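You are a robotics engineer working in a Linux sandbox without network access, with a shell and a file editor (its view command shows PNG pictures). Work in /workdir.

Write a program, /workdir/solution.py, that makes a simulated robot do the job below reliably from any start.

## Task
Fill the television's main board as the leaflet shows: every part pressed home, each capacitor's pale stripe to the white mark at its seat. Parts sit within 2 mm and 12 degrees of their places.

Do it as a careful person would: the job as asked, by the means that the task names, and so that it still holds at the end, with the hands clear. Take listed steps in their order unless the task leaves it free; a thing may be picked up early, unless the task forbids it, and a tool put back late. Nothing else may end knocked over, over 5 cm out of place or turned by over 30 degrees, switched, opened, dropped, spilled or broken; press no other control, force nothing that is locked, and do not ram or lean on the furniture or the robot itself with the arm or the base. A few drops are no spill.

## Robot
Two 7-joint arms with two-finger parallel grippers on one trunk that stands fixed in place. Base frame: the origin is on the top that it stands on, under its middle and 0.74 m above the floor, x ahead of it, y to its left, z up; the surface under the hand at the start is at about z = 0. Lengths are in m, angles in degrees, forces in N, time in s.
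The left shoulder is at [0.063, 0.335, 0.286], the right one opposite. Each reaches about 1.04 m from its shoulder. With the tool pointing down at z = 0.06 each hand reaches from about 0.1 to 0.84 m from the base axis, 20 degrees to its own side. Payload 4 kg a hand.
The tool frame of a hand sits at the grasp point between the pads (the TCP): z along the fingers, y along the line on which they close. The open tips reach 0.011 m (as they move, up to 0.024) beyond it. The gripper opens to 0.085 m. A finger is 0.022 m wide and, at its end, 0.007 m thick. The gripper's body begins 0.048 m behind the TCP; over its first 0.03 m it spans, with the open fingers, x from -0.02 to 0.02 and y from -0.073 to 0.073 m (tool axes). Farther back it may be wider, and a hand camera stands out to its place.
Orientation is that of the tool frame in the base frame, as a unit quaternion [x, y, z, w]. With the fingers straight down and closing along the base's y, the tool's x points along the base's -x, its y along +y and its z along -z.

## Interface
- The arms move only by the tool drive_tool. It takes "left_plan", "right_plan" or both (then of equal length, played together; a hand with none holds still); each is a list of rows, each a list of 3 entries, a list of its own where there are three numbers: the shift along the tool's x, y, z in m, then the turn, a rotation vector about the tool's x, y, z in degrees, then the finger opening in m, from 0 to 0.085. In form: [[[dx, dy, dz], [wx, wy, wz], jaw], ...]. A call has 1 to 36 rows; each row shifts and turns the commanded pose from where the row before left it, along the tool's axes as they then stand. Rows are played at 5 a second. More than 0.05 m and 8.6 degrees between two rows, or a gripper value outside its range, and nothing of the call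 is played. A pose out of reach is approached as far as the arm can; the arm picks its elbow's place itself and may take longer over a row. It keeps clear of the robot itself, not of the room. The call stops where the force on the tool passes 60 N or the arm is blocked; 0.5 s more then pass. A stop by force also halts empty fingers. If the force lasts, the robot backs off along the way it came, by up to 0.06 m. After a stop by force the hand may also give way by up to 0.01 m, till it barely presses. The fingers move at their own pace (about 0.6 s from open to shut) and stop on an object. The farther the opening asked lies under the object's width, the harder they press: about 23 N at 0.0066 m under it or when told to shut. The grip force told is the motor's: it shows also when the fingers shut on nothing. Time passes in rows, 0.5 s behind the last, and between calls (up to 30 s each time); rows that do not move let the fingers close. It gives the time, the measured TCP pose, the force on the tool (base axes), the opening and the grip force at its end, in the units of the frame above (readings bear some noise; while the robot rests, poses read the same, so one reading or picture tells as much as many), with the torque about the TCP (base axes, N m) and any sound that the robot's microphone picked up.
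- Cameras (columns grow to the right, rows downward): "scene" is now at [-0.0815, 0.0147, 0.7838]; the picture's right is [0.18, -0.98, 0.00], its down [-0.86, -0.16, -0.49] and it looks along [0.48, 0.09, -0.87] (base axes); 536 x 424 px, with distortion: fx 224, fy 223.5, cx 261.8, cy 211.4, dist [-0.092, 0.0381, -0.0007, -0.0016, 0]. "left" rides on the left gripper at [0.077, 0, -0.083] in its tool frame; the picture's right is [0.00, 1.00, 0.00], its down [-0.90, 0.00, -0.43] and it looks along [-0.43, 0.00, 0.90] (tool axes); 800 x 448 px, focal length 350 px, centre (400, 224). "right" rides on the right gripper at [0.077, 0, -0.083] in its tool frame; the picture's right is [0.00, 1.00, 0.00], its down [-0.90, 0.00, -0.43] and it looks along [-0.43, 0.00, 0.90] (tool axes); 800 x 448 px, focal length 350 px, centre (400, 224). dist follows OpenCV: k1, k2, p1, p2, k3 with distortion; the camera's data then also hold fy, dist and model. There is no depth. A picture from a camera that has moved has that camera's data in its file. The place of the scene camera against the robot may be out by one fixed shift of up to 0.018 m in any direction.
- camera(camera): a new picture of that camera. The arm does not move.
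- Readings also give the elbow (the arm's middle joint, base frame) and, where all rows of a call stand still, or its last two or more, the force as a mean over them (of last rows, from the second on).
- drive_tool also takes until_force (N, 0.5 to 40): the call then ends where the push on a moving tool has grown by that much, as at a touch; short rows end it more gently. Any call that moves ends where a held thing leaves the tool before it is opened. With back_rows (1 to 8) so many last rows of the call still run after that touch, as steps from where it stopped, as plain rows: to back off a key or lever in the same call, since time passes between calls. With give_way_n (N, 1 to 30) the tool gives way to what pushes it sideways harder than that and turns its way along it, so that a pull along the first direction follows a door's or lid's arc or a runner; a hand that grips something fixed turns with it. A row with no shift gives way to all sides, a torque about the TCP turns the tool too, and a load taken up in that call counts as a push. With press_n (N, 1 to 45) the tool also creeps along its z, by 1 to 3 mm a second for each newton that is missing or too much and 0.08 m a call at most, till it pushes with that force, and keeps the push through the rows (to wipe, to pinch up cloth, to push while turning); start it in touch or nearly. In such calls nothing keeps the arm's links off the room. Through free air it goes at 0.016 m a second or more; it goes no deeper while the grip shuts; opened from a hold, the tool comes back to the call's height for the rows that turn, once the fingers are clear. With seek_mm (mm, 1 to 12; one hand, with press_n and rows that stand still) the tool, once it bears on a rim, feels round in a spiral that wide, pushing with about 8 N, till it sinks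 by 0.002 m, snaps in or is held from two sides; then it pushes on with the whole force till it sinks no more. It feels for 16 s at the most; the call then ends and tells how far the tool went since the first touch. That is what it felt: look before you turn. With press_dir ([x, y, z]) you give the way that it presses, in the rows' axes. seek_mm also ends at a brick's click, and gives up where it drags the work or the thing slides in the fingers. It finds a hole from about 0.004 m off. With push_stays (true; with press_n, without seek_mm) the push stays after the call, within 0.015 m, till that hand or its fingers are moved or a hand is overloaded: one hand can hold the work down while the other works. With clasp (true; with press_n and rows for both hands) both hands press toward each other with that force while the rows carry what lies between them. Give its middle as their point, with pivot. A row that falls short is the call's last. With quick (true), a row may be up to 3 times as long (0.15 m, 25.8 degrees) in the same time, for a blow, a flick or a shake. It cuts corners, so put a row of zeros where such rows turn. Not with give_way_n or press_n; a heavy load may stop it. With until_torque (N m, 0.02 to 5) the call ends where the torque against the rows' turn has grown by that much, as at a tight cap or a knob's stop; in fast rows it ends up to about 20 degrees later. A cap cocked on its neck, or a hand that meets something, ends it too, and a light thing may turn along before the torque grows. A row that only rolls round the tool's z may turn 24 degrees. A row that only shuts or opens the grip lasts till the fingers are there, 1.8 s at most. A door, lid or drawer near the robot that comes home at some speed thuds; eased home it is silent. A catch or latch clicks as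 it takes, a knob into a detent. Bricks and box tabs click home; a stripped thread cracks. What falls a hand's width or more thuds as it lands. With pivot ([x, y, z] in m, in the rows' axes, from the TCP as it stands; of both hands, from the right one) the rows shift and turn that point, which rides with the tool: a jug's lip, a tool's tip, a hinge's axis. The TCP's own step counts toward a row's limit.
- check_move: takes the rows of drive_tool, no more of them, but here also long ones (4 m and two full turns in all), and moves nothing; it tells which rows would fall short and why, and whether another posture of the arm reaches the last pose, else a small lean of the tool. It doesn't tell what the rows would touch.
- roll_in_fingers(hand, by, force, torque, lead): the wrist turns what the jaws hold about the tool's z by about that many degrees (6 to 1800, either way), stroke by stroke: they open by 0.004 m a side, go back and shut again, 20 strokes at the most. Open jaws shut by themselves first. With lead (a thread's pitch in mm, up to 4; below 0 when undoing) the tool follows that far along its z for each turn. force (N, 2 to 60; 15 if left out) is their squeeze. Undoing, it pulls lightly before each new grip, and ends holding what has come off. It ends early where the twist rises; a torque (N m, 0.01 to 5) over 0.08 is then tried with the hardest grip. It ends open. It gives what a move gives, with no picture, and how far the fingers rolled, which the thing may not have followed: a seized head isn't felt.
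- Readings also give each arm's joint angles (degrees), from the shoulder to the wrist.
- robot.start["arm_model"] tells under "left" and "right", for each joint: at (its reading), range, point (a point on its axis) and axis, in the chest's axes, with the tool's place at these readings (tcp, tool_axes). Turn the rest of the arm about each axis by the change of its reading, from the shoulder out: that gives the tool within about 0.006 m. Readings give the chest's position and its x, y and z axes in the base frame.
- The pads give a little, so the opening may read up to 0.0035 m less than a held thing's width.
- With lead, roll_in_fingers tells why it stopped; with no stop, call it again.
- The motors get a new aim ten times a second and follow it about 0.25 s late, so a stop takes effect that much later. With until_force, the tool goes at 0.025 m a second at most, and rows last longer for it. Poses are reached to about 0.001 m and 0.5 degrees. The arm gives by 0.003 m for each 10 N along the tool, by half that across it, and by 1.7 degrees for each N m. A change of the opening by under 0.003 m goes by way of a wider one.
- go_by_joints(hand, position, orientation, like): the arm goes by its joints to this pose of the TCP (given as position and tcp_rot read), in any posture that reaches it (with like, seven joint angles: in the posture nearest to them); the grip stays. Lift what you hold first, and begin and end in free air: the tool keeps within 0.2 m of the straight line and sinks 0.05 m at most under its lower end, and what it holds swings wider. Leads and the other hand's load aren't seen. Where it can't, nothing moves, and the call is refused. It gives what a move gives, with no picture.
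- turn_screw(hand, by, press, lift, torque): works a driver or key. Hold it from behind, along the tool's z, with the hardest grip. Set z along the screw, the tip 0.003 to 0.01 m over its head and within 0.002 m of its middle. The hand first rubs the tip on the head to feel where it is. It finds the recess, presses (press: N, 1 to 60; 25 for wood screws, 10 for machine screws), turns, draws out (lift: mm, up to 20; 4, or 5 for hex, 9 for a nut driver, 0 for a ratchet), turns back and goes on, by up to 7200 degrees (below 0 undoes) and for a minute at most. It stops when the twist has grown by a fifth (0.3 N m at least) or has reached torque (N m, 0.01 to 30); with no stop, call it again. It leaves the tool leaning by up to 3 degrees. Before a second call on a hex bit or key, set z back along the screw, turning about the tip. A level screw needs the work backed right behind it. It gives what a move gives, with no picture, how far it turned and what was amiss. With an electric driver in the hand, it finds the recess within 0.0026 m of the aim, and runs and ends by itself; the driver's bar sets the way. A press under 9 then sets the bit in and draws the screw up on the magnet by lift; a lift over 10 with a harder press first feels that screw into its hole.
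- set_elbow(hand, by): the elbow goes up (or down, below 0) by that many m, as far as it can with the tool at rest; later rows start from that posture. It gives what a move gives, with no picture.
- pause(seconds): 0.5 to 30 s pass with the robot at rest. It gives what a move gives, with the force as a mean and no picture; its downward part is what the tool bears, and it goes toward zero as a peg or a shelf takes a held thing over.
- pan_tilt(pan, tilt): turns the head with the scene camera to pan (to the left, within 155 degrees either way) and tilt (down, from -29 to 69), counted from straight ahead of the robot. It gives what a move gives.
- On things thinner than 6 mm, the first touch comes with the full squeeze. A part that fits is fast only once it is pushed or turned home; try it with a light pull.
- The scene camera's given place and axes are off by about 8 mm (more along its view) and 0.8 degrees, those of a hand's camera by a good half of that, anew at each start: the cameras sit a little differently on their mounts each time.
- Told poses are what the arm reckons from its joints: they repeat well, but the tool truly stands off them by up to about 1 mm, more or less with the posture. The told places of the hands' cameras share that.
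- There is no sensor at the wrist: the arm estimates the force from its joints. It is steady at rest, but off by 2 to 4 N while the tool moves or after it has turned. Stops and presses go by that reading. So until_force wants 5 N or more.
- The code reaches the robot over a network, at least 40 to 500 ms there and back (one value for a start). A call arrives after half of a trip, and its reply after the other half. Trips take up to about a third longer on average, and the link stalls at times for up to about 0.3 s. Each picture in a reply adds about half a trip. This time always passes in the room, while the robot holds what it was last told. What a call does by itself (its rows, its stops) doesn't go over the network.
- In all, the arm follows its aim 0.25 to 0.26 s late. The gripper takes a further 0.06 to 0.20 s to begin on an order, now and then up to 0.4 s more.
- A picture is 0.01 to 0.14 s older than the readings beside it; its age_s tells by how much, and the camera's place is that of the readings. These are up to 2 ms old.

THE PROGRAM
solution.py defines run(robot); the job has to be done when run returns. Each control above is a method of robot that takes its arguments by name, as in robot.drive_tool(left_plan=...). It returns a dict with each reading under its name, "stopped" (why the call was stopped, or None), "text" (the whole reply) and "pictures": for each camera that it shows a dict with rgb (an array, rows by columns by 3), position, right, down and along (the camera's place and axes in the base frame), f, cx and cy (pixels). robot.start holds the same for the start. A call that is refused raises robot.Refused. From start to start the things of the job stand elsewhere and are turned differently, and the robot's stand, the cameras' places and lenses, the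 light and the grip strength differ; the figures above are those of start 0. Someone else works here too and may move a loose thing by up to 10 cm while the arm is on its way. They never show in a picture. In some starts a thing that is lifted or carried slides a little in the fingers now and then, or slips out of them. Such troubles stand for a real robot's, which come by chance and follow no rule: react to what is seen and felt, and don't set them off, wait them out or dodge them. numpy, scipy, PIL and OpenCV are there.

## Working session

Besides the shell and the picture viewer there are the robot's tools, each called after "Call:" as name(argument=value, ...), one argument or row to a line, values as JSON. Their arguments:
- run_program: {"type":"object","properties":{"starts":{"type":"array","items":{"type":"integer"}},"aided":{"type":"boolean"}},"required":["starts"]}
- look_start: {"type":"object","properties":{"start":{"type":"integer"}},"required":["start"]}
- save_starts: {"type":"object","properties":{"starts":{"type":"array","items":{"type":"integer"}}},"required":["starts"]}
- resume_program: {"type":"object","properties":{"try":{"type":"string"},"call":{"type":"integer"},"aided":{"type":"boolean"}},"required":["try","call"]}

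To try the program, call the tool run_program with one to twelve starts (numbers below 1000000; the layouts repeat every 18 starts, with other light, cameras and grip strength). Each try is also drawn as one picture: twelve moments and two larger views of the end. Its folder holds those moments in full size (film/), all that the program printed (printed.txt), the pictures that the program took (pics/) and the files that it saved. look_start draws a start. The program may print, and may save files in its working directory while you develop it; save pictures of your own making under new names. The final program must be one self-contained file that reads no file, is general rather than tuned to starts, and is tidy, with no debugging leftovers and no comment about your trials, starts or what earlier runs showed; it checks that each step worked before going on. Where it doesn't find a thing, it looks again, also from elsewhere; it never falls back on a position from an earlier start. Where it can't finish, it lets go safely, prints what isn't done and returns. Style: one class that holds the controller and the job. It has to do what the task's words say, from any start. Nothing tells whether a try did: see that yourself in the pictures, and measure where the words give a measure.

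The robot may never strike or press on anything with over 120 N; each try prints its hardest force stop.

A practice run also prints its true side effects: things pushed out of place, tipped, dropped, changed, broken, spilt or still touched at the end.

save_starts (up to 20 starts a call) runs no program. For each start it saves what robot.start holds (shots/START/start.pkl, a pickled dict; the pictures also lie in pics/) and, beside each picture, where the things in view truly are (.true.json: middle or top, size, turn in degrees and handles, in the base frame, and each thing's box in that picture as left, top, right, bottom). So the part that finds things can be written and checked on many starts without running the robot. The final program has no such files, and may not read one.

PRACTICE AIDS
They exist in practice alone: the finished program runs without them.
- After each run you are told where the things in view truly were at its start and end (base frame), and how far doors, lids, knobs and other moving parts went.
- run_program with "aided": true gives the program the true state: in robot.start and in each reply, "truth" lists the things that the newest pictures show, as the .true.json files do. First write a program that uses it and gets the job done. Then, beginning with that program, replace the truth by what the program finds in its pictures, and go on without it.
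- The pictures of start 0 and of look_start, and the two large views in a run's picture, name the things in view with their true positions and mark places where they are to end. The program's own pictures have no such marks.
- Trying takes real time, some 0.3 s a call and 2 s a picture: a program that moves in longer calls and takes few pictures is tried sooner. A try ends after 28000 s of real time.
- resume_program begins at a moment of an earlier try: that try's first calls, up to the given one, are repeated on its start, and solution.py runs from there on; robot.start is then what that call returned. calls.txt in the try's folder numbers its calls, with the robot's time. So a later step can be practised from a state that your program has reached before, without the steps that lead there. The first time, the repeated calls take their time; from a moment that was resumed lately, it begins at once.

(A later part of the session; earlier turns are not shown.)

```bash
cd /workdir && cat src/c_board.py src/d_parts.py
```

```text
# ---------------------------------------------------------------- seeing the board

def pad_template(step, slot=0.0):
    """A hole in its tinned ring, and the mask that ends within the ring."""
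    x, y, _ = np.moveaxis(grid(3.2, 3.2 + slot, step), -1, 0)
    radius = (abs(x) ** 2.6 + np.maximum(abs(y) - slot, 0) ** 2.6) ** (1 / 2.6)
    return cv2.GaussianBlur(np.float32(radius > 1.8), (0, 0), 0.4 / step), np.float32(radius < 2.8)


def search_board(view):
    """The board's rough pose from the pattern of its holes, wherever it lies in the view."""
    step, along = 0.6, view.camera[:3, 2]
    points = grid(330, 330, step) + view.camera[:3, 3] + along * (BOARD_Z - view.camera[2, 3]) / along[2]
    pixels = project(view, points)
    flat = sample(view.rgb[..., 1], pixels)
    radius = norm(grid(3.6, 3.6, step), axis=-1)
    template = cv2.GaussianBlur(np.float32(np.select([radius < 2, radius < 3.2], [0, 1], 0.5)), (0, 0), 0.8)
    match = np.pad(cv2.matchTemplate(flat, template, cv2.TM_CCOEFF_NORMED), len(template) // 2)
    depth = cv2.dilate(flat, np.ones((9, 9))) - flat
    peaks = (match > 0.7) & (match == cv2.dilate(match, np.ones((7, 7)))) & (depth > 12) & in_frame(view, pixels)
    spots = (points[peaks] @ [1, 1j, 0])[np.argsort(-match[peaks])[:60]]
    holes = HOLES @ [1, 1j, 0]
    spans = holes[None] - holes[:, None]
    best, found = 0, None
    for i, first in enumerate(spots[:14]):
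        for second in spots[i + 1:20]:
            span = second - first
            a, b = np.nonzero((abs(abs(spans) - abs(span)) < 1 + 0.03 * abs(span)) & (abs(spans) > 25))
            if not len(a):
                continue
            turns = np.exp(1j * np.angle(span / spans[a, b]))
            origins = (first + second) / 2 - turns * (holes[a] + holes[b]) / 2
            misses = abs((origins[:, None] + turns[:, None] * holes)[..., None] - spots).min(-1)
            votes = np.maximum(1 - (misses / 4) ** 2, 0).sum(-1)
            k = votes.argmax()
            if votes[k] > best:
                best, found = votes[k], level(origins[k].real, origins[k].imag, BOARD_Z, np.angle(turns[k], deg=True))
    return found, best


def see_holes(view, board, reach):
    """The holes that show within reach of where this pose of the board puts them, and their pixels."""
    step, holes, pixels = 0.2, [], []
    for hole, slot in zip(HOLES, HOLE_SLOTS):
        if not in_frame(view, project(view, apply(board, hole)), 10):
            continue
        template, mask = pad_template(step, slot)
        patch = sample(view.rgb[..., 1], project(view, apply(board, hole + grid(3.2 + reach, 3.2 + slot + reach, step))))
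        match = np.nan_to_num(cv2.matchTemplate(patch, template, cv2.TM_CCOEFF_NORMED, mask=mask), posinf=0, neginf=0)
        _, score, _, (x, y) = cv2.minMaxLoc(match)
        if score > 0.88 and np.ptp(patch) > 25 and min(x, y) > 0 and max(x, y) < len(match) - 1:
            shift = np.array([x + peak_offset(*match[y, x - 1:x + 2]), y + peak_offset(*match[y - 1:y + 2, x])])
            holes.append(hole)
            pixels.append(project(view, apply(board, hole + [*(shift - len(match) // 2) * step, 0])))
    return np.reshape(holes, (-1, 3)), np.reshape(pixels, (-1, 2))


def fit_holes(view, board, slack):
    """The board's pose as this view shows it; slack tells how far each of its six freedoms may be off."""
    change = np.zeros(6)
    for reach in (3.0, 1.6, 0.8):
        holes, pixels = see_holes(view, board @ pose(change[:3], change[3:]), reach)
        if len(holes) < 3:
            return None, holes, pixels

        def misfit(c):
            return np.r_[(project(view, apply(board @ pose(c[:3], c[3:]), holes)) - pixels).ravel() / 0.2, c / slack]

        change = least_squares(misfit, change, loss="soft_l1").x
    return board @ pose(change[:3], change[3:]), holes, pixels


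# ---------------------------------------------------------------- seeing the parts

STRETCH = np.linspace(-0.42, 0.42, 6)


def stretches(start, end, length):
    """Samples of a span, cut into stretches of about this length."""
    count = max(1, round(abs(end - start) / length))
    return start + (np.arange(count)[:, None] + 0.5 + STRETCH) * (end - start) / count


def creases(solid):
    """Stretches of a solid's edges: points on the fillet's axis, and the normals of the two faces that meet there."""
    middle, half, axes = (solid.low + solid.high) / 2, (solid.high - solid.low) / 2 - solid.fillet, np.eye(3)
    flat = half[2] < 0.3
    if solid.drum:
        angle = stretches(0, 2 * np.pi, min(0.8, 7 / half[0]))
        outward = np.stack([np.cos(angle), np.sin(angle), 0 * angle], -1)
        found = [(middle + outward * half[0] + side * axes[2] * half[2], outward, side * axes[2])
                 for side in ((1,) if flat else (1, -1))]
    else:
        found = [(middle + (a + b) * half + stretches(0.5 - half[i], half[i] - 0.5, 8)[..., None] * axes[i], a, b)
                 for i in range(3) if half[i] > 1.1
                 for a in (axes[i - 1], -axes[i - 1]) for b in (axes[i - 2], -axes[i - 2])
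                 if not (flat and (a + b)[2] < 0)]
    return np.concatenate([np.broadcast_arrays(*edge) for edge in found], 1)


def unit(vectors):
    return vectors / np.maximum(norm(vectors, axis=-1, keepdims=True), 1e-9)


def dot(a, b):
    return (a * b).sum(-1, keepdims=True)


def outline(shape, eye):
    """Stretches of the edges that face an eye at this place in the shape's frame, as points and tangents."""
    points, tangents, lines = [], [], [(np.radians(angle), radius, z, (0, 0)) for angle, radius, z in shape.lines
                                      if eye[:2] @ [np.cos(np.radians(angle)), np.sin(np.radians(angle))] > 2 * radius]
    for solid in shape.solids:
        axis, a, b = creases(solid)
        sight, tangent = unit(eye - axis), np.cross(a, b)
        faces = (dot(a, sight) > 0) * 1 + (dot(b, sight) > 0)
        rim = unit(np.cross(tangent, sight))
        bulge = np.where(faces == 2, unit(a + b), rim * np.sign(dot(rim, a + b)))
        facing = (faces > 0).all((1, 2))
        points.append((axis + solid.fillet * bulge)[facing])
        tangents.append(tangent[facing])
        middle, radius = (solid.low + solid.high)[:2] / 2, (solid.high - solid.low)[0] / 2
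        away, z = complex(*(eye[:2] - middle)), (solid.low[2] + solid.fillet, solid.high[2] - solid.fillet)
        if solid.drum and abs(away) > radius and z[1] - z[0] > 3:
            lines += [(np.angle(away) + side * np.arccos(radius / abs(away)), radius, z, middle) for side in (-1, 1)]
    for angle, radius, z, (x, y) in lines:
        line = stretches(*z, 8)[..., None] * [0, 0, 1] + [x + radius * np.cos(angle), y + radius * np.sin(angle), 0]
        points.append(line)
        tangents.append(0 * line + [0, 0, 1])
    return np.concatenate(points), np.concatenate(tangents)


def entry(solid, start, way, inset=0.0):
    """How far along each ray it enters the solid, in lengths of way; infinite where it misses."""
    way = np.where(abs(way) < 1e-9, 1e-9, way)
    middle, half = (solid.low + solid.high) / 2, np.maximum((solid.high - solid.low) / 2 - inset, 0)
    start = start - middle
    first, last = -start / way - abs(half / way), -start / way + abs(half / way)
    first, last = first.max(-1), last.min(-1)
    if solid.drum:
        square = (way[..., :2] ** 2).sum(-1)
        nearest = -(start * way)[..., :2].sum(-1) / square
        chord = np.sqrt(np.maximum(nearest ** 2 + (half[0] ** 2 - (start[..., :2] ** 2).sum(-1)) / square, 0))
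        first, last = np.maximum(first, nearest - chord), np.minimum(last, nearest + chord)
    return np.where((first < last) & (last > 0), first, np.inf)


def hidden(view, points, things):
    """Which of the points lie behind one of the things, each given as its pose and its solids."""
    covered = np.zeros(points.shape[:-1], bool)
    for place, solids in things:
        eye = apply(inv(place), view.camera[:3, 3])
        way = apply(inv(place), points) - eye
        for solid in solids:
            covered |= entry(solid, eye, way, 0.1 + 0.32 * solid.fillet) < 1
    return covered


def tip_reach(jaw):
    """How far the finger tips stand beyond the TCP at this opening."""
    return np.sqrt(57.2 ** 2 - (jaw / 2 - 5.2) ** 2) - 33.0


def finger_solids(jaw):
    tip = tip_reach(jaw)
    return [block(width, sorted((side * (jaw / 2 + inner), side * (jaw / 2 + outer))), (tip - back, tip - front))
            for side in (-1, 1)
            for width, inner, outer, back, front in ((22, 0.5, 7, 40, 0), (22, 3, 22, 60, 18), (34, 3, 36, 100, 36))]


def edge_profiles(view, shape, place, things, reach):
    """How sharply the picture changes across each stretch of the outline, at offsets up to reach (pixels)."""
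    points, tangents = outline(shape, apply(inv(place), view.camera[:3, 3]))
    points, tangents = apply(place, points), tangents @ place[:3, :3].T
    pixels = project(view, points)
    along = project(view, points + tangents) - pixels
    shown = in_frame(view, pixels) & ~hidden(view, points, [(place, shape.solids), *view.fingers, *things])
    keep = (shown.sum(1) >= 4) & (norm(pixels[:, 0] - pixels[:, -1], axis=-1) > 2.5)
    points, pixels, shown = points[keep], pixels[keep], shown[keep]
    normals = unit(along[keep][..., ::-1] * [-1, 1])
    offsets = np.arange(-round(4 * reach), round(4 * reach) + 1) / 4
    if not keep.any():
        return Record(points=points[:, 0], normals=normals[:, 0], offsets=offsets, strength=np.zeros((0, len(offsets))))
    wide = np.arange(offsets[0] - 0.75, offsets[-1] + 0.8, 0.25)
    taps = pixels[:, :, None] + wide[:, None] * normals[:, :, None]
    tones = sample(view.tone, taps.reshape(-1, len(wide), 2)).reshape(*taps.shape[:3], 3)
    tones = (tones * shown[..., None, None]).sum(1) / shown.sum(1)[:, None, None]
    step = norm(tones[:, 6:] - tones[:, :-6], axis=-1)
    return Record(points=points.mean(1), normals=unit(normals.mean(1)), offsets=offsets, strength=step / (step + 0.15))


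def tone_of(rgb):
    """The picture as log brightness and two colour differences, in which a step counts alike in light and shade."""
    logs = np.log(cv2.GaussianBlur(rgb, (0, 0), 0.6) + 20)
    return logs @ np.float32([[1 / 3, 1.2, 0.6], [1 / 3, -1.2, 0.6], [1 / 3, 0, -1.2]])


def fit_shape(views, shape, place, reach, things=(), about=None, rounds=3):
    """The pose near place at which the shape's edges lie best on those of the views, and how well they do.

    reach gives, for three shifts and three turns in the frame `about` (by default the shape's own), how far to look.
    """
    about = place if about is None else about
    reach = np.array(reach, float)
    free = np.flatnonzero(reach)
    count = {1: 41, 2: 31, 3: 17, 4: 9}.get(len(free), 5)
    lattice = np.stack(np.meshgrid(*[np.linspace(-1, 1, count)] * len(free)), -1).reshape(-1, len(free))
    change, span, quality = np.zeros(6), 1.0, 0.0

    def moved(c):
        return about @ pose(c[:3], c[3:]) @ inv(about)

    for _ in range(rounds):
        trials, total, number = lattice * reach[free] * span, 0, 0
        for view in views:
            scale = view.focal / norm(place[:3, 3] - view.camera[:3, 3])
            edges = edge_profiles(view, shape, moved(change) @ place, things,
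                                  span * scale * (norm(reach[:3]) + 0.6 * norm(reach[3:])) + 1)
            rates = [dot(project(view, apply(moved(step), edges.points)) - project(view, edges.points), edges.normals)
                     for step in np.eye(6)[free]]
            columns = (trials @ np.hstack(rates).T - edges.offsets[0]) * 4
            if len(edges.points):
                taps = np.stack(np.broadcast_arrays(columns, np.arange(len(edges.points))), -1)
                total, number = total + sample(np.float32(edges.strength), taps).sum(1), number + len(edges.points)
        if not number:
            return place, 0.0
        scores = total / number
        best = np.argmax(scores - 0.02 * (((change[free] + trials) / reach[free]) ** 2).sum(1))
        change[free] += trials[best]
        span, quality = span * max(0.25, 2.4 / (count - 1)), scores[best]
    return moved(change) @ place, quality
```

```bash
cd /workdir && cat dev/exp1.py dev/data.py dev/shotmont.py tmp/t5.py
```

```text
import pickle, time
np.set_printoptions(precision=2, suppress=True, linewidth=200)
BOARD_Z = 18.0
HOLES = np.array([(x, y, 0.) for x, y in [(-114,-61),(-86,-61),(-54,-65),(-54,-57),(-40,-61),(-8,-59),(2,-59),(34,-59),(44,-59),(-121,-8),(-84,-8),(-71,-8),(-40,-8),(-32,-8),(-4,-8),(4,-8),(47,-7),(57,-7),(95,-7),(105,-7),(20,55.5),(48,55.5),(34,65),(83,48),(83,66),(110,57),(78,-69),(78,-53),(113,-69),(113,-53)]])
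HOLE_SLOTS = [0] * 26 + [1.6] * 4
DOWN = pose(turn=(0, 180, 0))
class Dev:
    def __init__(s, robot):
        s.r = robot; s.last = robot.start; s.shots = []; s.mount = {'left': np.eye(4), 'right': np.eye(4), 'scene': np.eye(4)}; s.jaw = {'left': 85, 'right': 85}
    def tool(s, h='left'):
        return pose(np.array(s.last[h + '_position']) * 1000, Rotation.from_quat(s.last[h + '_tcp_rot']).as_rotvec(degrees=True))
    def go(s, goal, jaw=None, h='left', step=40, still=0, tag=None, **kw):
        if jaw is not None: s.jaw[h] = jaw
        a = s.tool(h); rows = []
        if goal is not None:
            d = inv(a) @ goal; w = turn_of(d)
            n = int(max(1, np.ceil(norm(d[:3, 3]) / step), np.ceil(norm(w) / 8)))
            rows = [[(pose(turn=w * i / n)[:3, :3].T @ d[:3, 3] / n / 1000).tolist(), (w / n).tolist(), s.jaw[h] / 1000] for i in range(n)]
        rows += [[[0, 0, 0], [0, 0, 0], s.jaw[h] / 1000]] * still
        s.last = r = s.r.drive_tool(**{h + '_plan': rows}, **kw)
        extra = [l for l in r['text'].split('\n') if not l.startswith(('left_', 'right_', 'chest', 'head', 't:', 'left joints', 'right joints'))]
        if tag or extra:
            print('  ', tag, 'rel', apply(inv(s.ref), s.tool(h)[:3, 3]), 'F', r[h + '_contact_force'], 'w', r[h + '_width'], r[h + '_grip_force'], extra, r['t'])
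        return r
    def snap(s, tag='', h='left'):
        r = s.r.camera(camera=h); p = r['pictures'][h]
        r['tag'] = tag; r['state'] = s.last; r['mount'] = s.mount[h]; s.shots.append(r)
        told = pose(np.array(p['position']) * 1000, Rotation.from_matrix(np.array([p['right'], p['down'], p['along']]).T).as_rotvec(degrees=True))
        return Record(rgb=np.float32(p['rgb']), told=told, camera=told @ s.mount[h], focal=p['f'], centre=np.array([p['cx'], p['cy']]) - .5)
    def aim(s, target, dist, yaw, lean=0):
        R = level(0, 0, 0, yaw) @ DOWN @ pose(turn=(0, lean, 0))
        return pose(target) @ R @ pose((-77 + .43 * dist, 0, 83 - .903 * dist))
    def calibrate(s, B, h='left'):
        obs = []
        for dist, yaw, lean in ((240, -70, 0), (210, -135, 25), (190, -180, -8), (210, -250, 10)):
            s.go(s.aim(B[:3, 3], dist, yaw, lean), 85, h); v = s.snap('cal', h)
            b, votes = search_board(v); b, H, U = fit_holes(v, b, np.array([9, 9, 9, 2, 2, 5.]))
            print('cal', votes, len(H), b[:3, 3], turn_of(b)); obs.append((v, H, U))
        def f(x):
            e = x[10:].reshape(-1, 3)
            return np.concatenate([(project(v, apply(level(*x[6:10]), H) + k, v.told @ pose(x[:3], x[3:6])) - U).ravel() / .15 for (v, H, U), k in zip(obs, e)] + [x[10:] / .3])
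        r = least_squares(f, np.r_[np.zeros(6), b[:3, 3], yaw_of(b), np.zeros(12)], loss='soft_l1'); x = r.x
        print('mount', x, r.fun.std()); s.mount[h] = pose(x[:3], x[3:6])
        return level(*x[6:10])
    def save(s): pickle.dump(s.shots, open('shots.pkl', 'wb'))
# name, stand, cell, seat, top (on stand), width, tool yaw rel, grip depth
JOB = [('fuse', 1, (-1, -1), (78, -61), 30, 11, -90, 13), ('fuse', 1, (1, 0), (113, -61), 30, 11, -90, 13),
 ('coil', 0, (1, -1), (0, -8), 35, 14, -90, 16), ('coil', 0, (0, 0), (-36, -8), 35, 14, 0, 16),
 ('relay', 1, (0, -1), (-47, -61), 35, 16, 0, 16), ('delay', 0, (-1, -1), (-100, -61), 41, 9, 0, 20),
 ('short', 1, (-1, 0), (-3, -59), 43, 22, 0, 20), ('short', 1, (1, -1), (39, -59), 43, 22, 0, 20),
 ('yellow', 0, (1, 1), (-112, 57), 57, 12, -90, 16), ('blue', 0, (-1, 0), (-78, 57), 57, 12, -90, 16),
 ('red', 0, (0, 1), (-44, 57), 57, 12, -90, 16), ('green', 0, (1, 0), (-10, 57), 57, 12, -90, 16),
 ('tall', 1, (-1, 1), (100, -7), 53, 25, 0, 22), ('tall', 1, (0, 0), (52, -7), 53, 25, 0, 22),
 ('sink', 0, (-1, 1), (34, 60), 57, 34, -90, 20), ('tuner', 0, (0, -1), (-96, -8), 57, 16, 0, 20),
 ('line', 1, (1, 1), (97, 57), 63, 35, 0, 20)]
def run(robot):
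    d = Dev(robot); d.ref = np.eye(4)
    try: job(robot, d)
    finally: d.save()
def job(robot, d):
    T = robot.start['truth']; g = lambda n: [np.array(t['centre']) * 1000 for t in T if t['name'].startswith(n)]
    def stand(pairs):
        a = np.array([complex(*p[:2]) for p, c in pairs]); b = np.array([complex(c[0] * 66, c[1] * 68) for p, c in pairs])
        t = np.angle(((a - a.mean()) * (b - b.mean()).conj()).sum()); o = a.mean() - b.mean() * np.exp(1j * t)
        return level(o.real, o.imag, 0, np.degrees(t))
    S = [stand([(g(j[0])[0], j[2]) for j in JOB if j[0] in ('delay', 'tuner', 'yellow', 'blue', 'red', 'green')]),
         stand([(g('fuse')[0], (-1, -1)), (g('fuse')[1], (1, 0)), (g('relay')[0], (0, -1)), (g('short')[0], (-1, 0)), (g('short')[1], (1, -1)), (g('tall')[0], (0, 0)), (g('tall')[1], (-1, 1))])]
    d.go(level(330, -210, 480, -45) @ DOWN, h='right')
    B = d.calibrate(level(*g('main')[0][:2], 18))
    for name, st, cell, seat, top, w, yaw, depth in JOB:
        print(name, len(d.shots))
        G = level(0, 0, top - depth + 24, yaw) @ DOWN
        d.ref = P = S[st] @ pose((cell[0] * 66, cell[1] * 68, 0)); up = lambda z: pose((0, 0, z))
        hi = lambda M, z=115: up(z - M[2, 3]) @ M
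        d.go(hi(P @ G), 70); d.snap(name + ' over')
        d.go(None, w + 16, still=1)
        d.go(P @ G, step=15, tag='at'); d.snap(name + ' at')
        d.go(None, 0, still=2, tag='shut')
        d.go(up(10) @ P @ G, step=4, tag='pull')
        d.go(hi(P @ G, 135), tag='lifted'); d.snap(name + ' lifted')
        dz = 5 if name not in ('yellow', 'blue', 'red', 'green') else 17
        Q = lambda B: level(*apply(B, (*seat, 0))[:2], B[2, 3] - 18 + dz, yaw_of(B))
        d.ref = Q(B) @ pose(G[:3, 3])
        d.go(hi(Q(B) @ G, 135)); d.go(up(20) @ Q(B) @ G, step=20); v = d.snap(name + ' hover')
        b, H, U = fit_holes(v, B, np.array([5, 5, .5, .05, .05, 2]))
        print('   board', len(H), None if b is None else ((inv(B) @ b)[:3, 3], turn_of(inv(B) @ b)))
        if b is not None: B = level(*b[:3, 3], yaw_of(b))
        d.ref = Q(B) @ pose(G[:3, 3])
        d.go(up(10) @ Q(B) @ G, tag='near')
        d.go(up(-3) @ Q(B) @ G, step=2, until_force=6, tag='touch')
        d.go(None, still=6, press_n=12, tag='press12')
        d.go(None, still=6, press_n=25, tag='press25')
        d.go(up(5) @ d.tool(), step=3, tag='relax'); d.snap(name + ' seated')
        d.go(None, w + 8, still=2, tag='open')
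        d.go(hi(d.tool()), step=20); d.snap(name + ' done')
        t = min(d.shots[-1]['truth'][1:], key=lambda t: norm(np.array(t['centre'][:2]) * 1000 - Q(B)[:2, 3]))
        print('   truth', t['name'], apply(inv(Q(B)), np.array(t['centre']) * 1000)[:2], t['yaw'], t['tilt'], t['foot_top_z'])
import pickle, sys, time
for f in ('a_geom','b_model','c_board','d_parts'):
    try: exec(open(f'/workdir/src/{f}.py').read())
    except FileNotFoundError: pass
np.set_printoptions(precision=2, suppress=True, linewidth=200)
import functools
class View:
    def __init__(s,**k): s.__dict__.update(k)
    @property
    @functools.lru_cache(24)
    def rgb(s): return np.float32(s.rgb8)
    @property
    @functools.lru_cache(24)
    def tone(s): return tone_of(s.rgb)
def overlay(v,shape,place,size=300,things=(),half=None):
    P,_=outline(shape,apply(inv(place),v.camera[:3,3]));P=apply(place,P).reshape(-1,3)
    U=project(v,P);c=(U.min(0)+U.max(0))/2;h=half or np.ptp(U,axis=0).max()/2+6
    U=U[~hidden(v,P,[(place,shape.solids),*v.fingers,*things])]
    k=size/2/h
    im=cv2.warpAffine(v.rgb8,np.array([[k,0,size/2-k*c[0]],[0,k,size/2-k*c[1]]]),(size,size),flags=cv2.INTER_CUBIC)
    im=np.uint8((im/255)**.7*255)
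    for u in (U-c)*k+size/2: cv2.circle(im,tuple(np.int32(u*16)),10,(255,0,255),-1,cv2.LINE_AA,4)
    return im
def load(f, mounts=None):
    out=[]
    for s in pickle.load(open(f,'rb')):
        h=list(s['pictures'])[0]; p=s['pictures'][h]
        told = pose(np.array(p['position']) * 1000, Rotation.from_matrix(np.array([p['right'], p['down'], p['along']]).T).as_rotvec(degrees=True))
        m=mounts[h] if mounts else s['mount']
        v=View(rgb8=p['rgb'], told=told, camera=told@m, focal=p['f'], centre=np.array([p['cx'], p['cy']]) - .5, tag=s.get('tag',''), truth=s.get('truth'), hand=h)
        if 'state' in s:
            st=s['state']; v.tool=pose(np.array(st[h + '_position']) * 1000, Rotation.from_quat(st[h + '_tcp_rot']).as_rotvec(degrees=True)); v.jaw=st[h+'_width']*1000
        else:
            v.tool=told@inv(np.array([[0,-.903,-.43,77],[1,0,0,0],[0,-.43,.903,-83],[0,0,0,1]])); v.jaw=85
        v.fingers=[(v.tool,finger_solids(v.jaw))]
        out.append(v)
    return out
def sheet(ims,cols,path='/workdir/tmp/a.png'):
    H=max(i.shape[0] for i in ims);W=max(i.shape[1] for i in ims)
    ims=[cv2.copyMakeBorder(np.uint8(np.clip(i,0,255)),0,H-i.shape[0],0,W-i.shape[1],cv2.BORDER_CONSTANT) for i in ims]
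    while len(ims)%cols: ims.append(ims[0]*0)
    cv2.imwrite(path,np.vstack([np.hstack(ims[i:i+cols]) for i in range(0,len(ims),cols)])[:,:,::-1])
import sys,cv2,numpy as np,pickle
out,cols,scale,f=sys.argv[1],int(sys.argv[2]),float(sys.argv[3]),sys.argv[4]
S=pickle.load(open(f,'rb'))
crop=None;ims=[]
for a in sys.argv[5:]:
    if ',' in a: crop=list(map(int,a.split(',')));continue
    i=list(S[int(a)]['pictures'].values())[0]['rgb'][:,:,::-1]
    if crop: i=i[crop[1]:crop[3],crop[0]:crop[2]]
    i=cv2.resize(i,None,fx=scale,fy=scale,interpolation=cv2.INTER_CUBIC if scale>1 else cv2.INTER_AREA)
    cv2.putText(i,a,(3,14),0,0.5,(255,0,255),1); ims.append(i)
H=max(i.shape[0] for i in ims);W=max(i.shape[1] for i in ims)
ims=[cv2.copyMakeBorder(i,0,H-i.shape[0],0,W-i.shape[1],cv2.BORDER_CONSTANT) for i in ims]
while len(ims)%cols: ims.append(ims[0]*0)
cv2.imwrite(out,np.vstack([np.hstack(ims[i:i+cols]) for i in range(0,len(ims),cols)]))
exec(open('dev/data.py').read())
Bv,m,k,H,e=pickle.load(open('tmp/ba.pkl','rb'))
V=load('runs/004_start5/shots.pkl',{'left':pose(m[0,:3],m[0,3:]),'right':pose(m[1,:3],m[1,3:])})
for v in V:
    a=int(v.hand=='right'); v.focal=350.4+k[a,0];v.centre=v.centre+k[a,1:3]
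S=[level(569.99,335.73,11.7,-135.06),level(181.89,-69.33,11.7,-135.52)]
IDS=[[13,14,15,16,17,18,19],[27,28,29,30,31,32]]
JOB=[(FUSE,1,(-1,-1)),(COIL,0,(0,0)),(RELAY,1,(0,-1)),(DELAY,0,(-1,-1)),(SHORT,1,(-1,0)),(TALL,1,(0,0)),(card('yellow'),0,(1,1)),(TUNER,0,(0,-1)),(SINK,0,(-1,1)),(LINE,1,(1,1))]
if __name__=='__main__':
  ims=[]
  for K,st,c in JOB:
    P=S[st]@pose((c[0]*66,c[1]*68,0));t=time.time()
    Q,q=fit_shape([V[i] for i in IDS[st]],K,P,(2,2,0,0,0,3))
    print(K.name,(inv(P)@Q)[:3,3],yaw_of(inv(P)@Q),q,time.time()-t)
    ims+=[overlay(V[i],K,Q,240) for i in ([14,16,18,19],[27,28,30,31] if K is not LINE else [27,30,31,32])[st]]
  sheet(ims,8)
```

View /workdir/tmp/a.png

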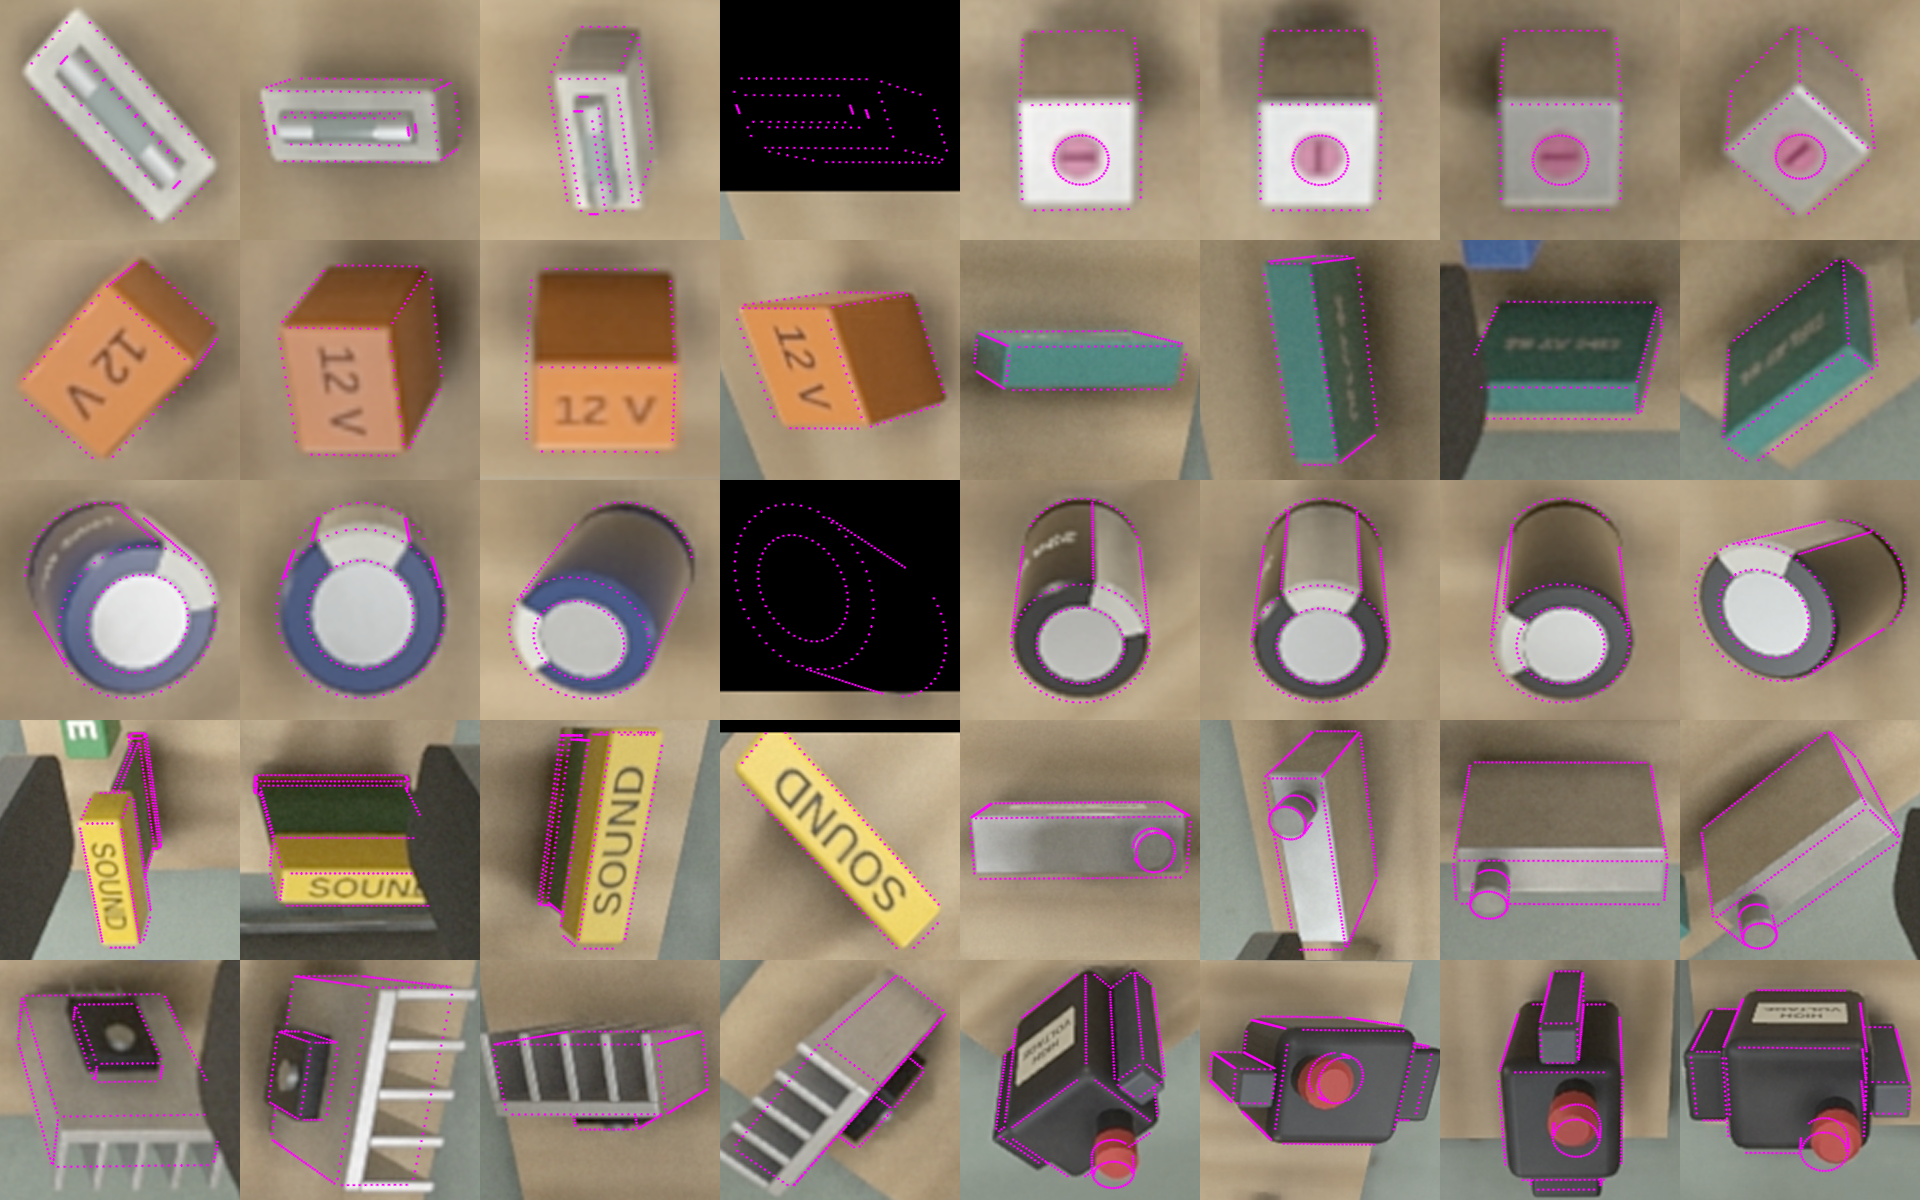

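View /workdir/start0/pics/000_scene.png

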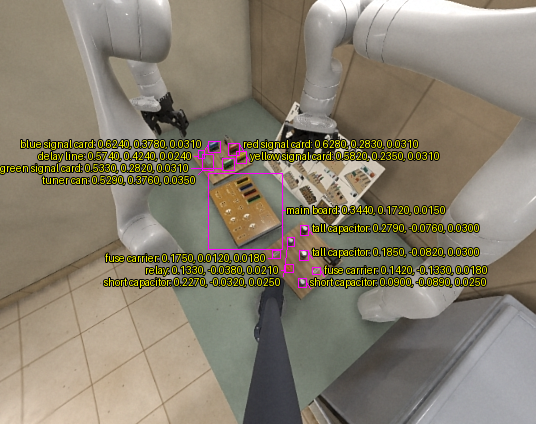

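```bash
cd /workdir && cat runs/008_start5/printed.txt | cut -c1-220 | head -150; ls runs/008_start5
```

```text
cal 23.386053884141475 30 [392.39 117.54  20.85] [   0.04   -0.5  -133.33]
cal 23.26679440332335 29 [392.22 115.45  21.11] [  -0.3    -0.34 -133.36]
cal 21.001205739021525 27 [392.55 115.07  20.72] [  -0.39    0.18 -133.34]
cal 21.806386412434108 29 [390.07 115.2   21.31] [   0.05    0.46 -133.32]
mount [  -1.06    1.36    2.07    0.36   -0.09    0.17  391.24  116.35   19.07 -133.53    0.07   -0.04   -0.15   -0.03    0.03   -0.07    0.01    0.08    0.02   -0.05   -0.07    0.24] 0.3855188017018528
fuse 4
   at rel [ 0.26 -0.68 40.9 ] F [-1.2, -0.7, 1.8] w 0.0272 0.0 [] 24.0
   shut rel [ 0.4  -0.26 41.2 ] F [-1.2, -0.8, 1.6] w 0.0109 36.0 [] 26.0
   pull rel [-0.11  0.8  51.  ] F [-1.5, -1.6, 1.7] w 0.0109 35.4 [] 27.5
   lifted rel [ -0.03  -0.68 135.3 ] F [1.1, -0.8, 1.7] w 0.0109 35.6 [] 28.9
   board 19 (array([0.  , 0.15, 0.09]), array([-0.  ,  0.01, -0.01]))
   near rel [0.03 0.72 9.34] F [0.9, -1.3, 2.8] w 0.0109 36.0 [] 34.6
   touch rel [ 0.36 -0.07  6.54] F [-3.5, 0.2, -0.4] w 0.0109 35.4 ["stopped in row 5 (left hand): the force on the tool changed by as much as was asked; the commanded pose now lies on the row's line, as far along as the
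   press12 rel [ 0.36 -0.21  1.14] F [-4.8, 0.4, 7.7] w 0.0109 35.8 ['heard: snap'] 38.5
   press25 rel [ 0.36 -0.21  0.74] F [-7.4, 2.7, 25.3] w 0.0109 35.8 [] 40.6
   relax rel [ 0.36 -0.21  0.84] F [-5.7, 1.2, 12.7] w 0.0109 35.9 [] 41.8
   open rel [ 0.28 -0.28  0.74] F [-1.0, 0.7, 0.5] w 0.0188 0.1 [] 44.5
   truth fuse carrier [ 0.07 -0.48] -133.0 0 [0.014, 0.037]
fuse 10
   at rel [-0.39 -0.22 40.6 ] F [-0.9, 0.3, 0.2] w 0.0272 0.0 [] 53.4
   shut rel [-0.25 -0.08 41.  ] F [-0.8, 0.1, -0.1] w 0.0112 35.7 [] 55.4
   pull rel [ 0.03  0.21 51.  ] F [-0.4, 0.2, -0.8] w 0.0112 36.0 [] 56.9
   lifted rel [ -0.03  -0.29 135.5 ] F [-2.0, -1.1, -0.4] w 0.0112 36.0 [] 58.3
   board 13 (array([ 0.11, -0.05,  0.09]), array([-0.01,  0.01,  0.02]))
   near rel [-0.68 -0.21 10.45] F [-1.2, 0.1, 1.1] w 0.0109 35.9 [] 64.4
   touch rel [ 0.17 -0.24  8.45] F [-1.2, -0.4, -0.4] w 0.0109 35.6 ["stopped in row 3 (left hand): the force on the tool changed by as much as was asked; the commanded pose now lies on the row's line, as far along as th
   press12 rel [ 0.02 -0.37  0.85] F [-3.2, -0.6, 8.8] w 0.0109 36.4 ['heard: snap'] 67.9
   press25 rel [ 0.09 -0.45  0.75] F [-5.4, 2.0, 26.3] w 0.0109 35.8 [] 70.0
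   relax rel [ 0.09 -0.45  0.85] F [-3.8, 0.3, 13.8] w 0.0109 35.6 [] 71.2
   open rel [ 0.09 -0.45  0.85] F [0.0, -1.1, -0.8] w 0.0188 0.1 [] 73.8
   truth fuse carrier [0.32 0.04] -133.0 0 [0.013, 0.037]
coil 16
   at rel [ 0.52 -0.16 42.6 ] F [-0.2, -0.9, -1.8] w 0.0305 0.1 [] 83.1
   shut rel [ 0.16 -0.23 43.1 ] F [-0.1, -0.8, -1.8] w 0.014 35.7 [] 85.1
   pull rel [-0.05 -0.02 53.  ] F [-0.2, -1.1, -2.9] w 0.014 35.7 [] 86.5
   lifted rel [  0.52   0.69 135.4 ] F [0.2, -2.2, -1.7] w 0.014 36.4 [] 88.2
   board 23 (array([-0.03, -0.12, -0.24]), array([-0.  ,  0.03, -0.01]))
   near rel [ 0.83 -0.27 10.29] F [-1.6, -2.5, -0.7] w 0.014 36.4 [] 94.2
   touch rel [ 0.11 -0.54  4.19] F [-0.3, 0.7, -0.8] w 0.014 35.4 ["stopped in row 6 (left hand): the force on the tool changed by as much as was asked; the commanded pose now lies on the row's line, as far along as the 
   press12 rel [ 0.11 -0.68  0.89] F [-3.4, 2.9, 13.4] w 0.014 35.9 ['heard: snap'] 98.3
   press25 rel [ 0.11 -0.68  0.79] F [-5.7, 4.3, 25.1] w 0.014 35.4 [] 100.4
   relax rel [ 0.11 -0.68  0.79] F [-3.0, 3.3, 14.1] w 0.014 35.8 [] 101.6
   open rel [ 0.11 -0.68  0.79] F [0.6, 1.3, -0.9] w 0.0221 0.0 [] 104.3
   truth coil can [ 0.12 -0.4 ] -133.0 0 [0.013, 0.042]
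coil 22
   at rel [-0.61  0.61 42.7 ] F [0.1, 1.5, 0.4] w 0.0305 0.1 [] 113.7
   shut rel [-0.68  0.26 43.  ] F [0.2, 1.8, 0.7] w 0.014 35.6 [] 115.9
   pull rel [-0.4   0.26 52.9 ] F [0.2, 2.2, -0.2] w 0.014 35.3 [] 117.3
   lifted rel [  0.59   0.12 135.3 ] F [2.1, 1.5, -0.9] w 0.014 35.3 [] 119.0
   board 13 (array([-0.07, -0.11, -0.06]), array([ 0.02, -0.  ,  0.  ]))
   near rel [-0.03 -0.35 10.55] F [1.9, 2.3, -0.6] w 0.014 35.5 [] 125.1
   touch rel [-0.04 -0.77  4.05] F [0.7, -0.3, -1.4] w 0.014 35.5 ["stopped in row 5 (left hand): the force on the tool changed by as much as was asked; the commanded pose now lies on the row's line, as far along as the 
   press12 rel [-0.24 -0.56  0.65] F [-2.1, 3.0, 11.6] w 0.014 36.0 ['heard: snap'] 129.1
   press25 rel [-0.24 -0.56  0.65] F [-5.0, 2.9, 24.8] w 0.014 35.6 [] 131.2
   relax rel [-0.17 -0.49  0.65] F [-2.7, 3.3, 14.2] w 0.014 35.8 [] 132.5
   open rel [-0.18 -0.63  0.65] F [0.7, -0.6, -0.3] w 0.0221 0.0 [] 135.2
   truth coil can [ 0.81 -0.79] -134.0 0 [0.014, 0.042]
relay 28
   at rel [-0.84  0.31 43.1 ] F [-0.5, -1.6, 0.2] w 0.0325 0.1 [] 144.1
   shut rel [-0.55  0.31 42.4 ] F [-0.6, -1.0, -0.3] w 0.016 35.6 [] 146.4
   pull rel [-0.2  -0.18 53.4 ] F [-0.4, -0.7, -0.9] w 0.016 35.9 [] 147.8
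   lifted rel [ -0.34   0.24 135.4 ] F [-0.5, -0.3, 0.2] w 0.016 35.8 [] 149.3
   board 11 (array([ 0.  ,  0.07, -0.05]), array([-0.  ,  0.04, -0.01]))
   near rel [0.44 0.07 9.6 ] F [0.1, -0.6, 1.5] w 0.016 36.1 [] 156.7
   touch rel [-0.22 -0.69  4.5 ] F [-0.1, -0.4, -2.5] w 0.016 36.0 ["stopped in row 6 (left hand): the force on the tool changed by as much as was asked; the commanded pose now lies on the row's line, as far along as the
   press12 rel [-0.08 -0.69  0.5 ] F [-3.2, 3.1, 11.8] w 0.016 35.6 ['heard: snap'] 160.7
   press25 rel [-0.08 -0.69  0.5 ] F [-5.6, 3.9, 24.4] w 0.016 36.3 [] 162.8
   relax rel [-0.14 -0.62  0.5 ] F [-3.1, 3.0, 12.3] w 0.016 36.5 [] 164.0
   open rel [-0.95 -1.52  0.3 ] F [-0.4, -0.7, -0.9] w 0.0235 0.0 [] 167.2
   truth relay [-0.14 -0.62] -133.0 0 [0.014, 0.042]
delay 34
   at rel [-0.77 -0.14 45.3 ] F [1.3, 0.8, 0.6] w 0.0252 0.1 [] 176.1
   shut rel [-0.63  0.28 45.5 ] F [1.3, 0.9, 0.5] w 0.0087 35.9 [] 178.2
   pull rel [ 0.15  0.21 55.3 ] F [1.4, -0.6, 0.1] w 0.0087 36.0 [] 179.6
   lifted rel [  0.5   -0.43 135.3 ] F [-0.2, 0.0, -1.6] w 0.0087 35.3 [] 180.9
   board 6 (array([ 0.14, -0.01, -0.1 ]), array([0.01, 0.02, 0.01]))
   near rel [-0.41 -0.45 10.21] F [-0.6, 1.6, 1.2] w 0.0087 35.5 [] 187.2
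   touch rel [-0.55 -0.44  6.01] F [-0.4, 0.9, -3.3] w 0.0087 35.8 ["stopped in row 5 (left hand): the force on the tool changed by as much as was asked; the commanded pose now lies on the row's line, as far along as the
   press12 rel [-0.61 -0.09  3.91] F [-4.8, 3.1, 11.4] w 0.0087 35.6 ['heard: snap'] 191.1
   press25 rel [-0.61 -0.09  3.81] F [-6.9, 4.1, 25.6] w 0.0087 35.6 [] 193.1
   relax rel [-0.61 -0.09  3.91] F [-6.1, 3.2, 14.2] w 0.0087 35.8 [] 194.4
   open rel [-0.69 -0.16  3.81] F [-0.8, 0.0, -1.2] w 0.0168 0.0 [] 196.9
   truth delay line [-0.33  0.05] -133.0 0 [0.014, 0.048]
short 40
   at rel [-0.42  0.68 46.9 ] F [-0.2, -0.7, -0.4] w 0.0384 0.1 [] 205.4
   shut rel [-0.07  0.9  47.4 ] F [-0.2, -0.1, -0.8] w 0.0221 36.3 [] 207.4
   pull rel [-0.2  -0.09 56.9 ] F [0.0, -0.9, -3.6] w 0.0221 36.3 [] 208.9
   lifted rel [  0.36   0.34 134.8 ] F [-0.4, -0.9, -0.8] w 0.0221 35.9 [] 210.2
   board 8 (array([-0.02, -0.05,  0.16]), array([-0.03,  0.02, -0.04]))
   near rel [-0.24  0.21 10.15] F [-0.6, 0.4, -1.4] w 0.0221 35.9 [] 216.2
   touch rel [ 0.1  -0.43  6.45] F [-0.1, 1.3, -0.2] w 0.0221 35.7 ["stopped in row 4 (left hand): the force on the tool changed by as much as was asked; the commanded pose now lies on the row's line, as far along as the
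   press12 rel [-0.18 -0.14  1.45] F [-4.0, 3.6, 10.1] w 0.0221 35.8 ['heard: snap'] 220.1
   press25 rel [-0.25 -0.35 -0.45] F [-6.0, 4.8, 24.3] w 0.0221 35.7 [] 222.1
   relax rel [-0.25 -0.35 -0.45] F [-5.6, 3.1, 13.8] w 0.0221 35.9 [] 223.3
   open rel [-0.26 -0.49 -0.45] F [-1.6, -0.1, -0.4] w 0.0305 0.0 [] 225.8
   truth short capacitor [ 0.39 -0.16] -133.0 0 [0.014, 0.05]
short 46
   at rel [-0.14 -0.88 46.4 ] F [-1.1, -0.6, -0.3] w 0.0384 0.1 [] 234.6
   shut rel [-0.07 -0.81 46.5 ] F [-1.1, -1.5, -0.6] w 0.0221 35.3 [] 236.8
   pull rel [-0.51  0.6  57.5 ] F [-0.6, -0.2, -0.5] w 0.0221 35.8 [] 238.3
   lifted rel [ -0.29  -0.46 134.8 ] F [-0.2, -0.9, -1.3] w 0.0221 35.6 [] 239.6
   board 9 (array([ 0.21,  0.38, -0.17]), array([-0.02,  0.  ,  0.06]))
   near rel [ 0.57 -0.21 10.31] F [1.6, 1.0, 0.6] w 0.0221 36.2 [] 246.1
   touch rel [-0.09 -0.83  5.01] F [0.0, -1.2, -3.0] w 0.0221 35.8 ["stopped in row 5 (left hand): the force on the tool changed by as much as was asked; the commanded pose now lies on the row's line, as far along as the
   press12 rel [ 0.2  -0.7   0.81] F [-2.8, 2.3, 11.7] w 0.0221 35.8 ['heard: snap'] 250.1
   press25 rel [ 0.06 -0.56  0.11] F [-4.9, 2.9, 23.9] w 0.0221 35.9 [] 252.1
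   relax rel [ 0.06 -0.56  0.11] F [-3.8, 1.9, 15.0] w 0.0221 35.9 [] 253.3
   open rel [ 0.13 -0.63  0.11] F [-1.5, -1.6, -0.6] w 0.0305 0.1 [] 255.8
   truth short capacitor [-0.16 -0.9 ] -133.0 0 [0.014, 0.05]
yellow 52
   at rel [-0.03 -0.04 65.2 ] F [-1.7, -1.5, -0.3] w 0.028 0.0 [] 265.0
   shut rel [ 0.19  0.17 65.6 ] F [-1.0, -1.1, -0.8] w 0.012 35.7 [] 267.2
   pull rel [ 0.19  0.17 74.8 ] F [-0.9, -1.8, -0.8] w 0.012 35.8 [] 268.7
   lifted rel [ -0.17   0.24 135.5 ] F [-1.4, -2.1, -0.3] w 0.012 35.3 [] 270.1
   board 8 (array([-0.79, -0.14,  0.24]), array([ 0.01,  0.01, -0.03]))
   near rel [ 0.16  0.71 10.47] F [0.7, -0.5, 0.5] w 0.012 35.5 [] 275.1
   touch rel [ 1.18 -0.95  6.37] F [1.0, -1.0, -0.2] w 0.012 36.3 ["stopped in row 6 (left hand): the force on the tool changed by as much as was asked; the commanded pose now lies on the row's line, as far along as the 
   press12 rel [ 0.69 -0.86  5.27] F [-4.2, 1.1, 11.5] w 0.012 35.9 [] 279.2
   press25 rel [ 0.52 -1.85 -0.53] F [-9.5, 4.0, 26.0] w 0.012 35.8 ['heard: snap'] 281.3
   relax rel [ 0.52 -1.85 -0.53] F [-6.7, 2.5, 16.5] w 0.012 36.2 [] 282.5
   open rel [ 0.59 -2.06 -0.63] F [0.9, -1.6, -0.8] w 0.0199 0.1 [] 285.0
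   truth yellow signal card [ 0.36 -2.55] -133.0 0 [0.022, 0.074]
blue 58
   at rel [ 0.4   0.37 64.8 ] F [-0.3, -0.1, -0.9] w 0.028 0.0 [] 293.5
   shut rel [ 0.12 -0.05 65.1 ] F [-0.2, 0.2, -1.4] w 0.012 35.7 [] 295.8
   pull rel [-0.3  -0.19 74.8 ] F [-0.5, 0.4, -1.2] w 0.012 36.1 [] 297.2
   lifted rel [  0.19  -0.12 135.7 ] F [-1.2, 0.0, -1.1] w 0.012 35.6 [] 298.5
   board 10 (array([ 0.3 , -0.15, -0.06]), array([ 0.01,  0.01, -0.04]))
   near rel [-0.59  0.02 10.83] F [-1.5, -1.8, 1.2] w 0.012 36.1 [] 304.6
   touch rel [-0.17  0.01  7.03] F [-1.4, 0.1, 0.6] w 0.012 35.9 ["stopped in row 5 (left hand): the force on the tool changed by as much as was asked; the commanded pose now lies on the row's line, as far along as the t
   press12 rel [-0.3   0.44  6.93] F [-4.3, 1.3, 12.0] w 0.012 35.9 [] 308.5
   press25 rel [-0.21  1.07  6.83] F [-6.4, 2.9, 25.1] w 0.012 35.9 [] 310.6
   relax rel [-0.08  0.79  6.93] F [-4.2, 1.8, 16.6] w 0.012 35.8 [] 311.9
   open rel [-0.08  0.79  6.93] F [-0.9, 0.0, -0.1] w 0.0196 0.0 [] 314.3
   truth blue signal card [29.79  1.6 ] 46.0 105 [0.021, 0.046]
red 64
   at rel [ 0.49  0.07 65.3 ] F [1.0, 1.5, -2.5] w 0.028 0.1 [] 322.1
   shut rel [ 0.42  0.14 65.7 ] F [0.7, 1.5, -2.6] w 0.012 35.7 [] 324.3
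   pull rel [ 0.14  0.14 74.4 ] F [1.5, 1.2, -2.4] w 0.012 36.1 [] 325.8
   lifted rel [ -0.64  -0.07 135.  ] F [-0.6, 1.0, -2.4] w 0.012 35.9 [] 327.1
   board 11 (array([-0.05,  0.16,  0.03]), array([0.01, 0.03, 0.02]))
   near rel [ 0.01  0.44 11.  ] F [-0.6, 1.6, -2.8] w 0.012 36.0 [] 332.7
   touch rel [0.15 0.29 9.  ] F [-0.3, -0.2, 0.2] w 0.012 36.3 ["stopped in row 4 (left hand): the force on the tool changed by as much as was asked; the commanded pose now lies on the row's line, as far along as the too
   press12 rel [0.09 0.65 9.  ] F [-3.4, 1.7, 11.6] w 0.012 35.9 [] 336.4
   press25 rel [0.1  0.93 8.8 ] F [-6.2, 4.1, 24.0] w 0.012 35.8 [] 338.5
   relax rel [0.09 0.65 8.9 ] F [-4.0, 3.1, 14.2] w 0.012 36.0 [] 339.8
   open rel [0.16 0.58 8.8 ] F [-0.4, 0.7, -0.5] w 0.0199 0.1 [] 342.2
   truth blue signal card [-4.82  2.19] 46.0 95 [0.024, 0.04]
green 70
   at rel [-0.07 -0.14 64.9 ] F [0.4, -0.9, 2.1] w 0.028 0.1 [] 349.6
calls.txt
film
film.png
pics
printed.txt
shots.pkl
solution.py
```

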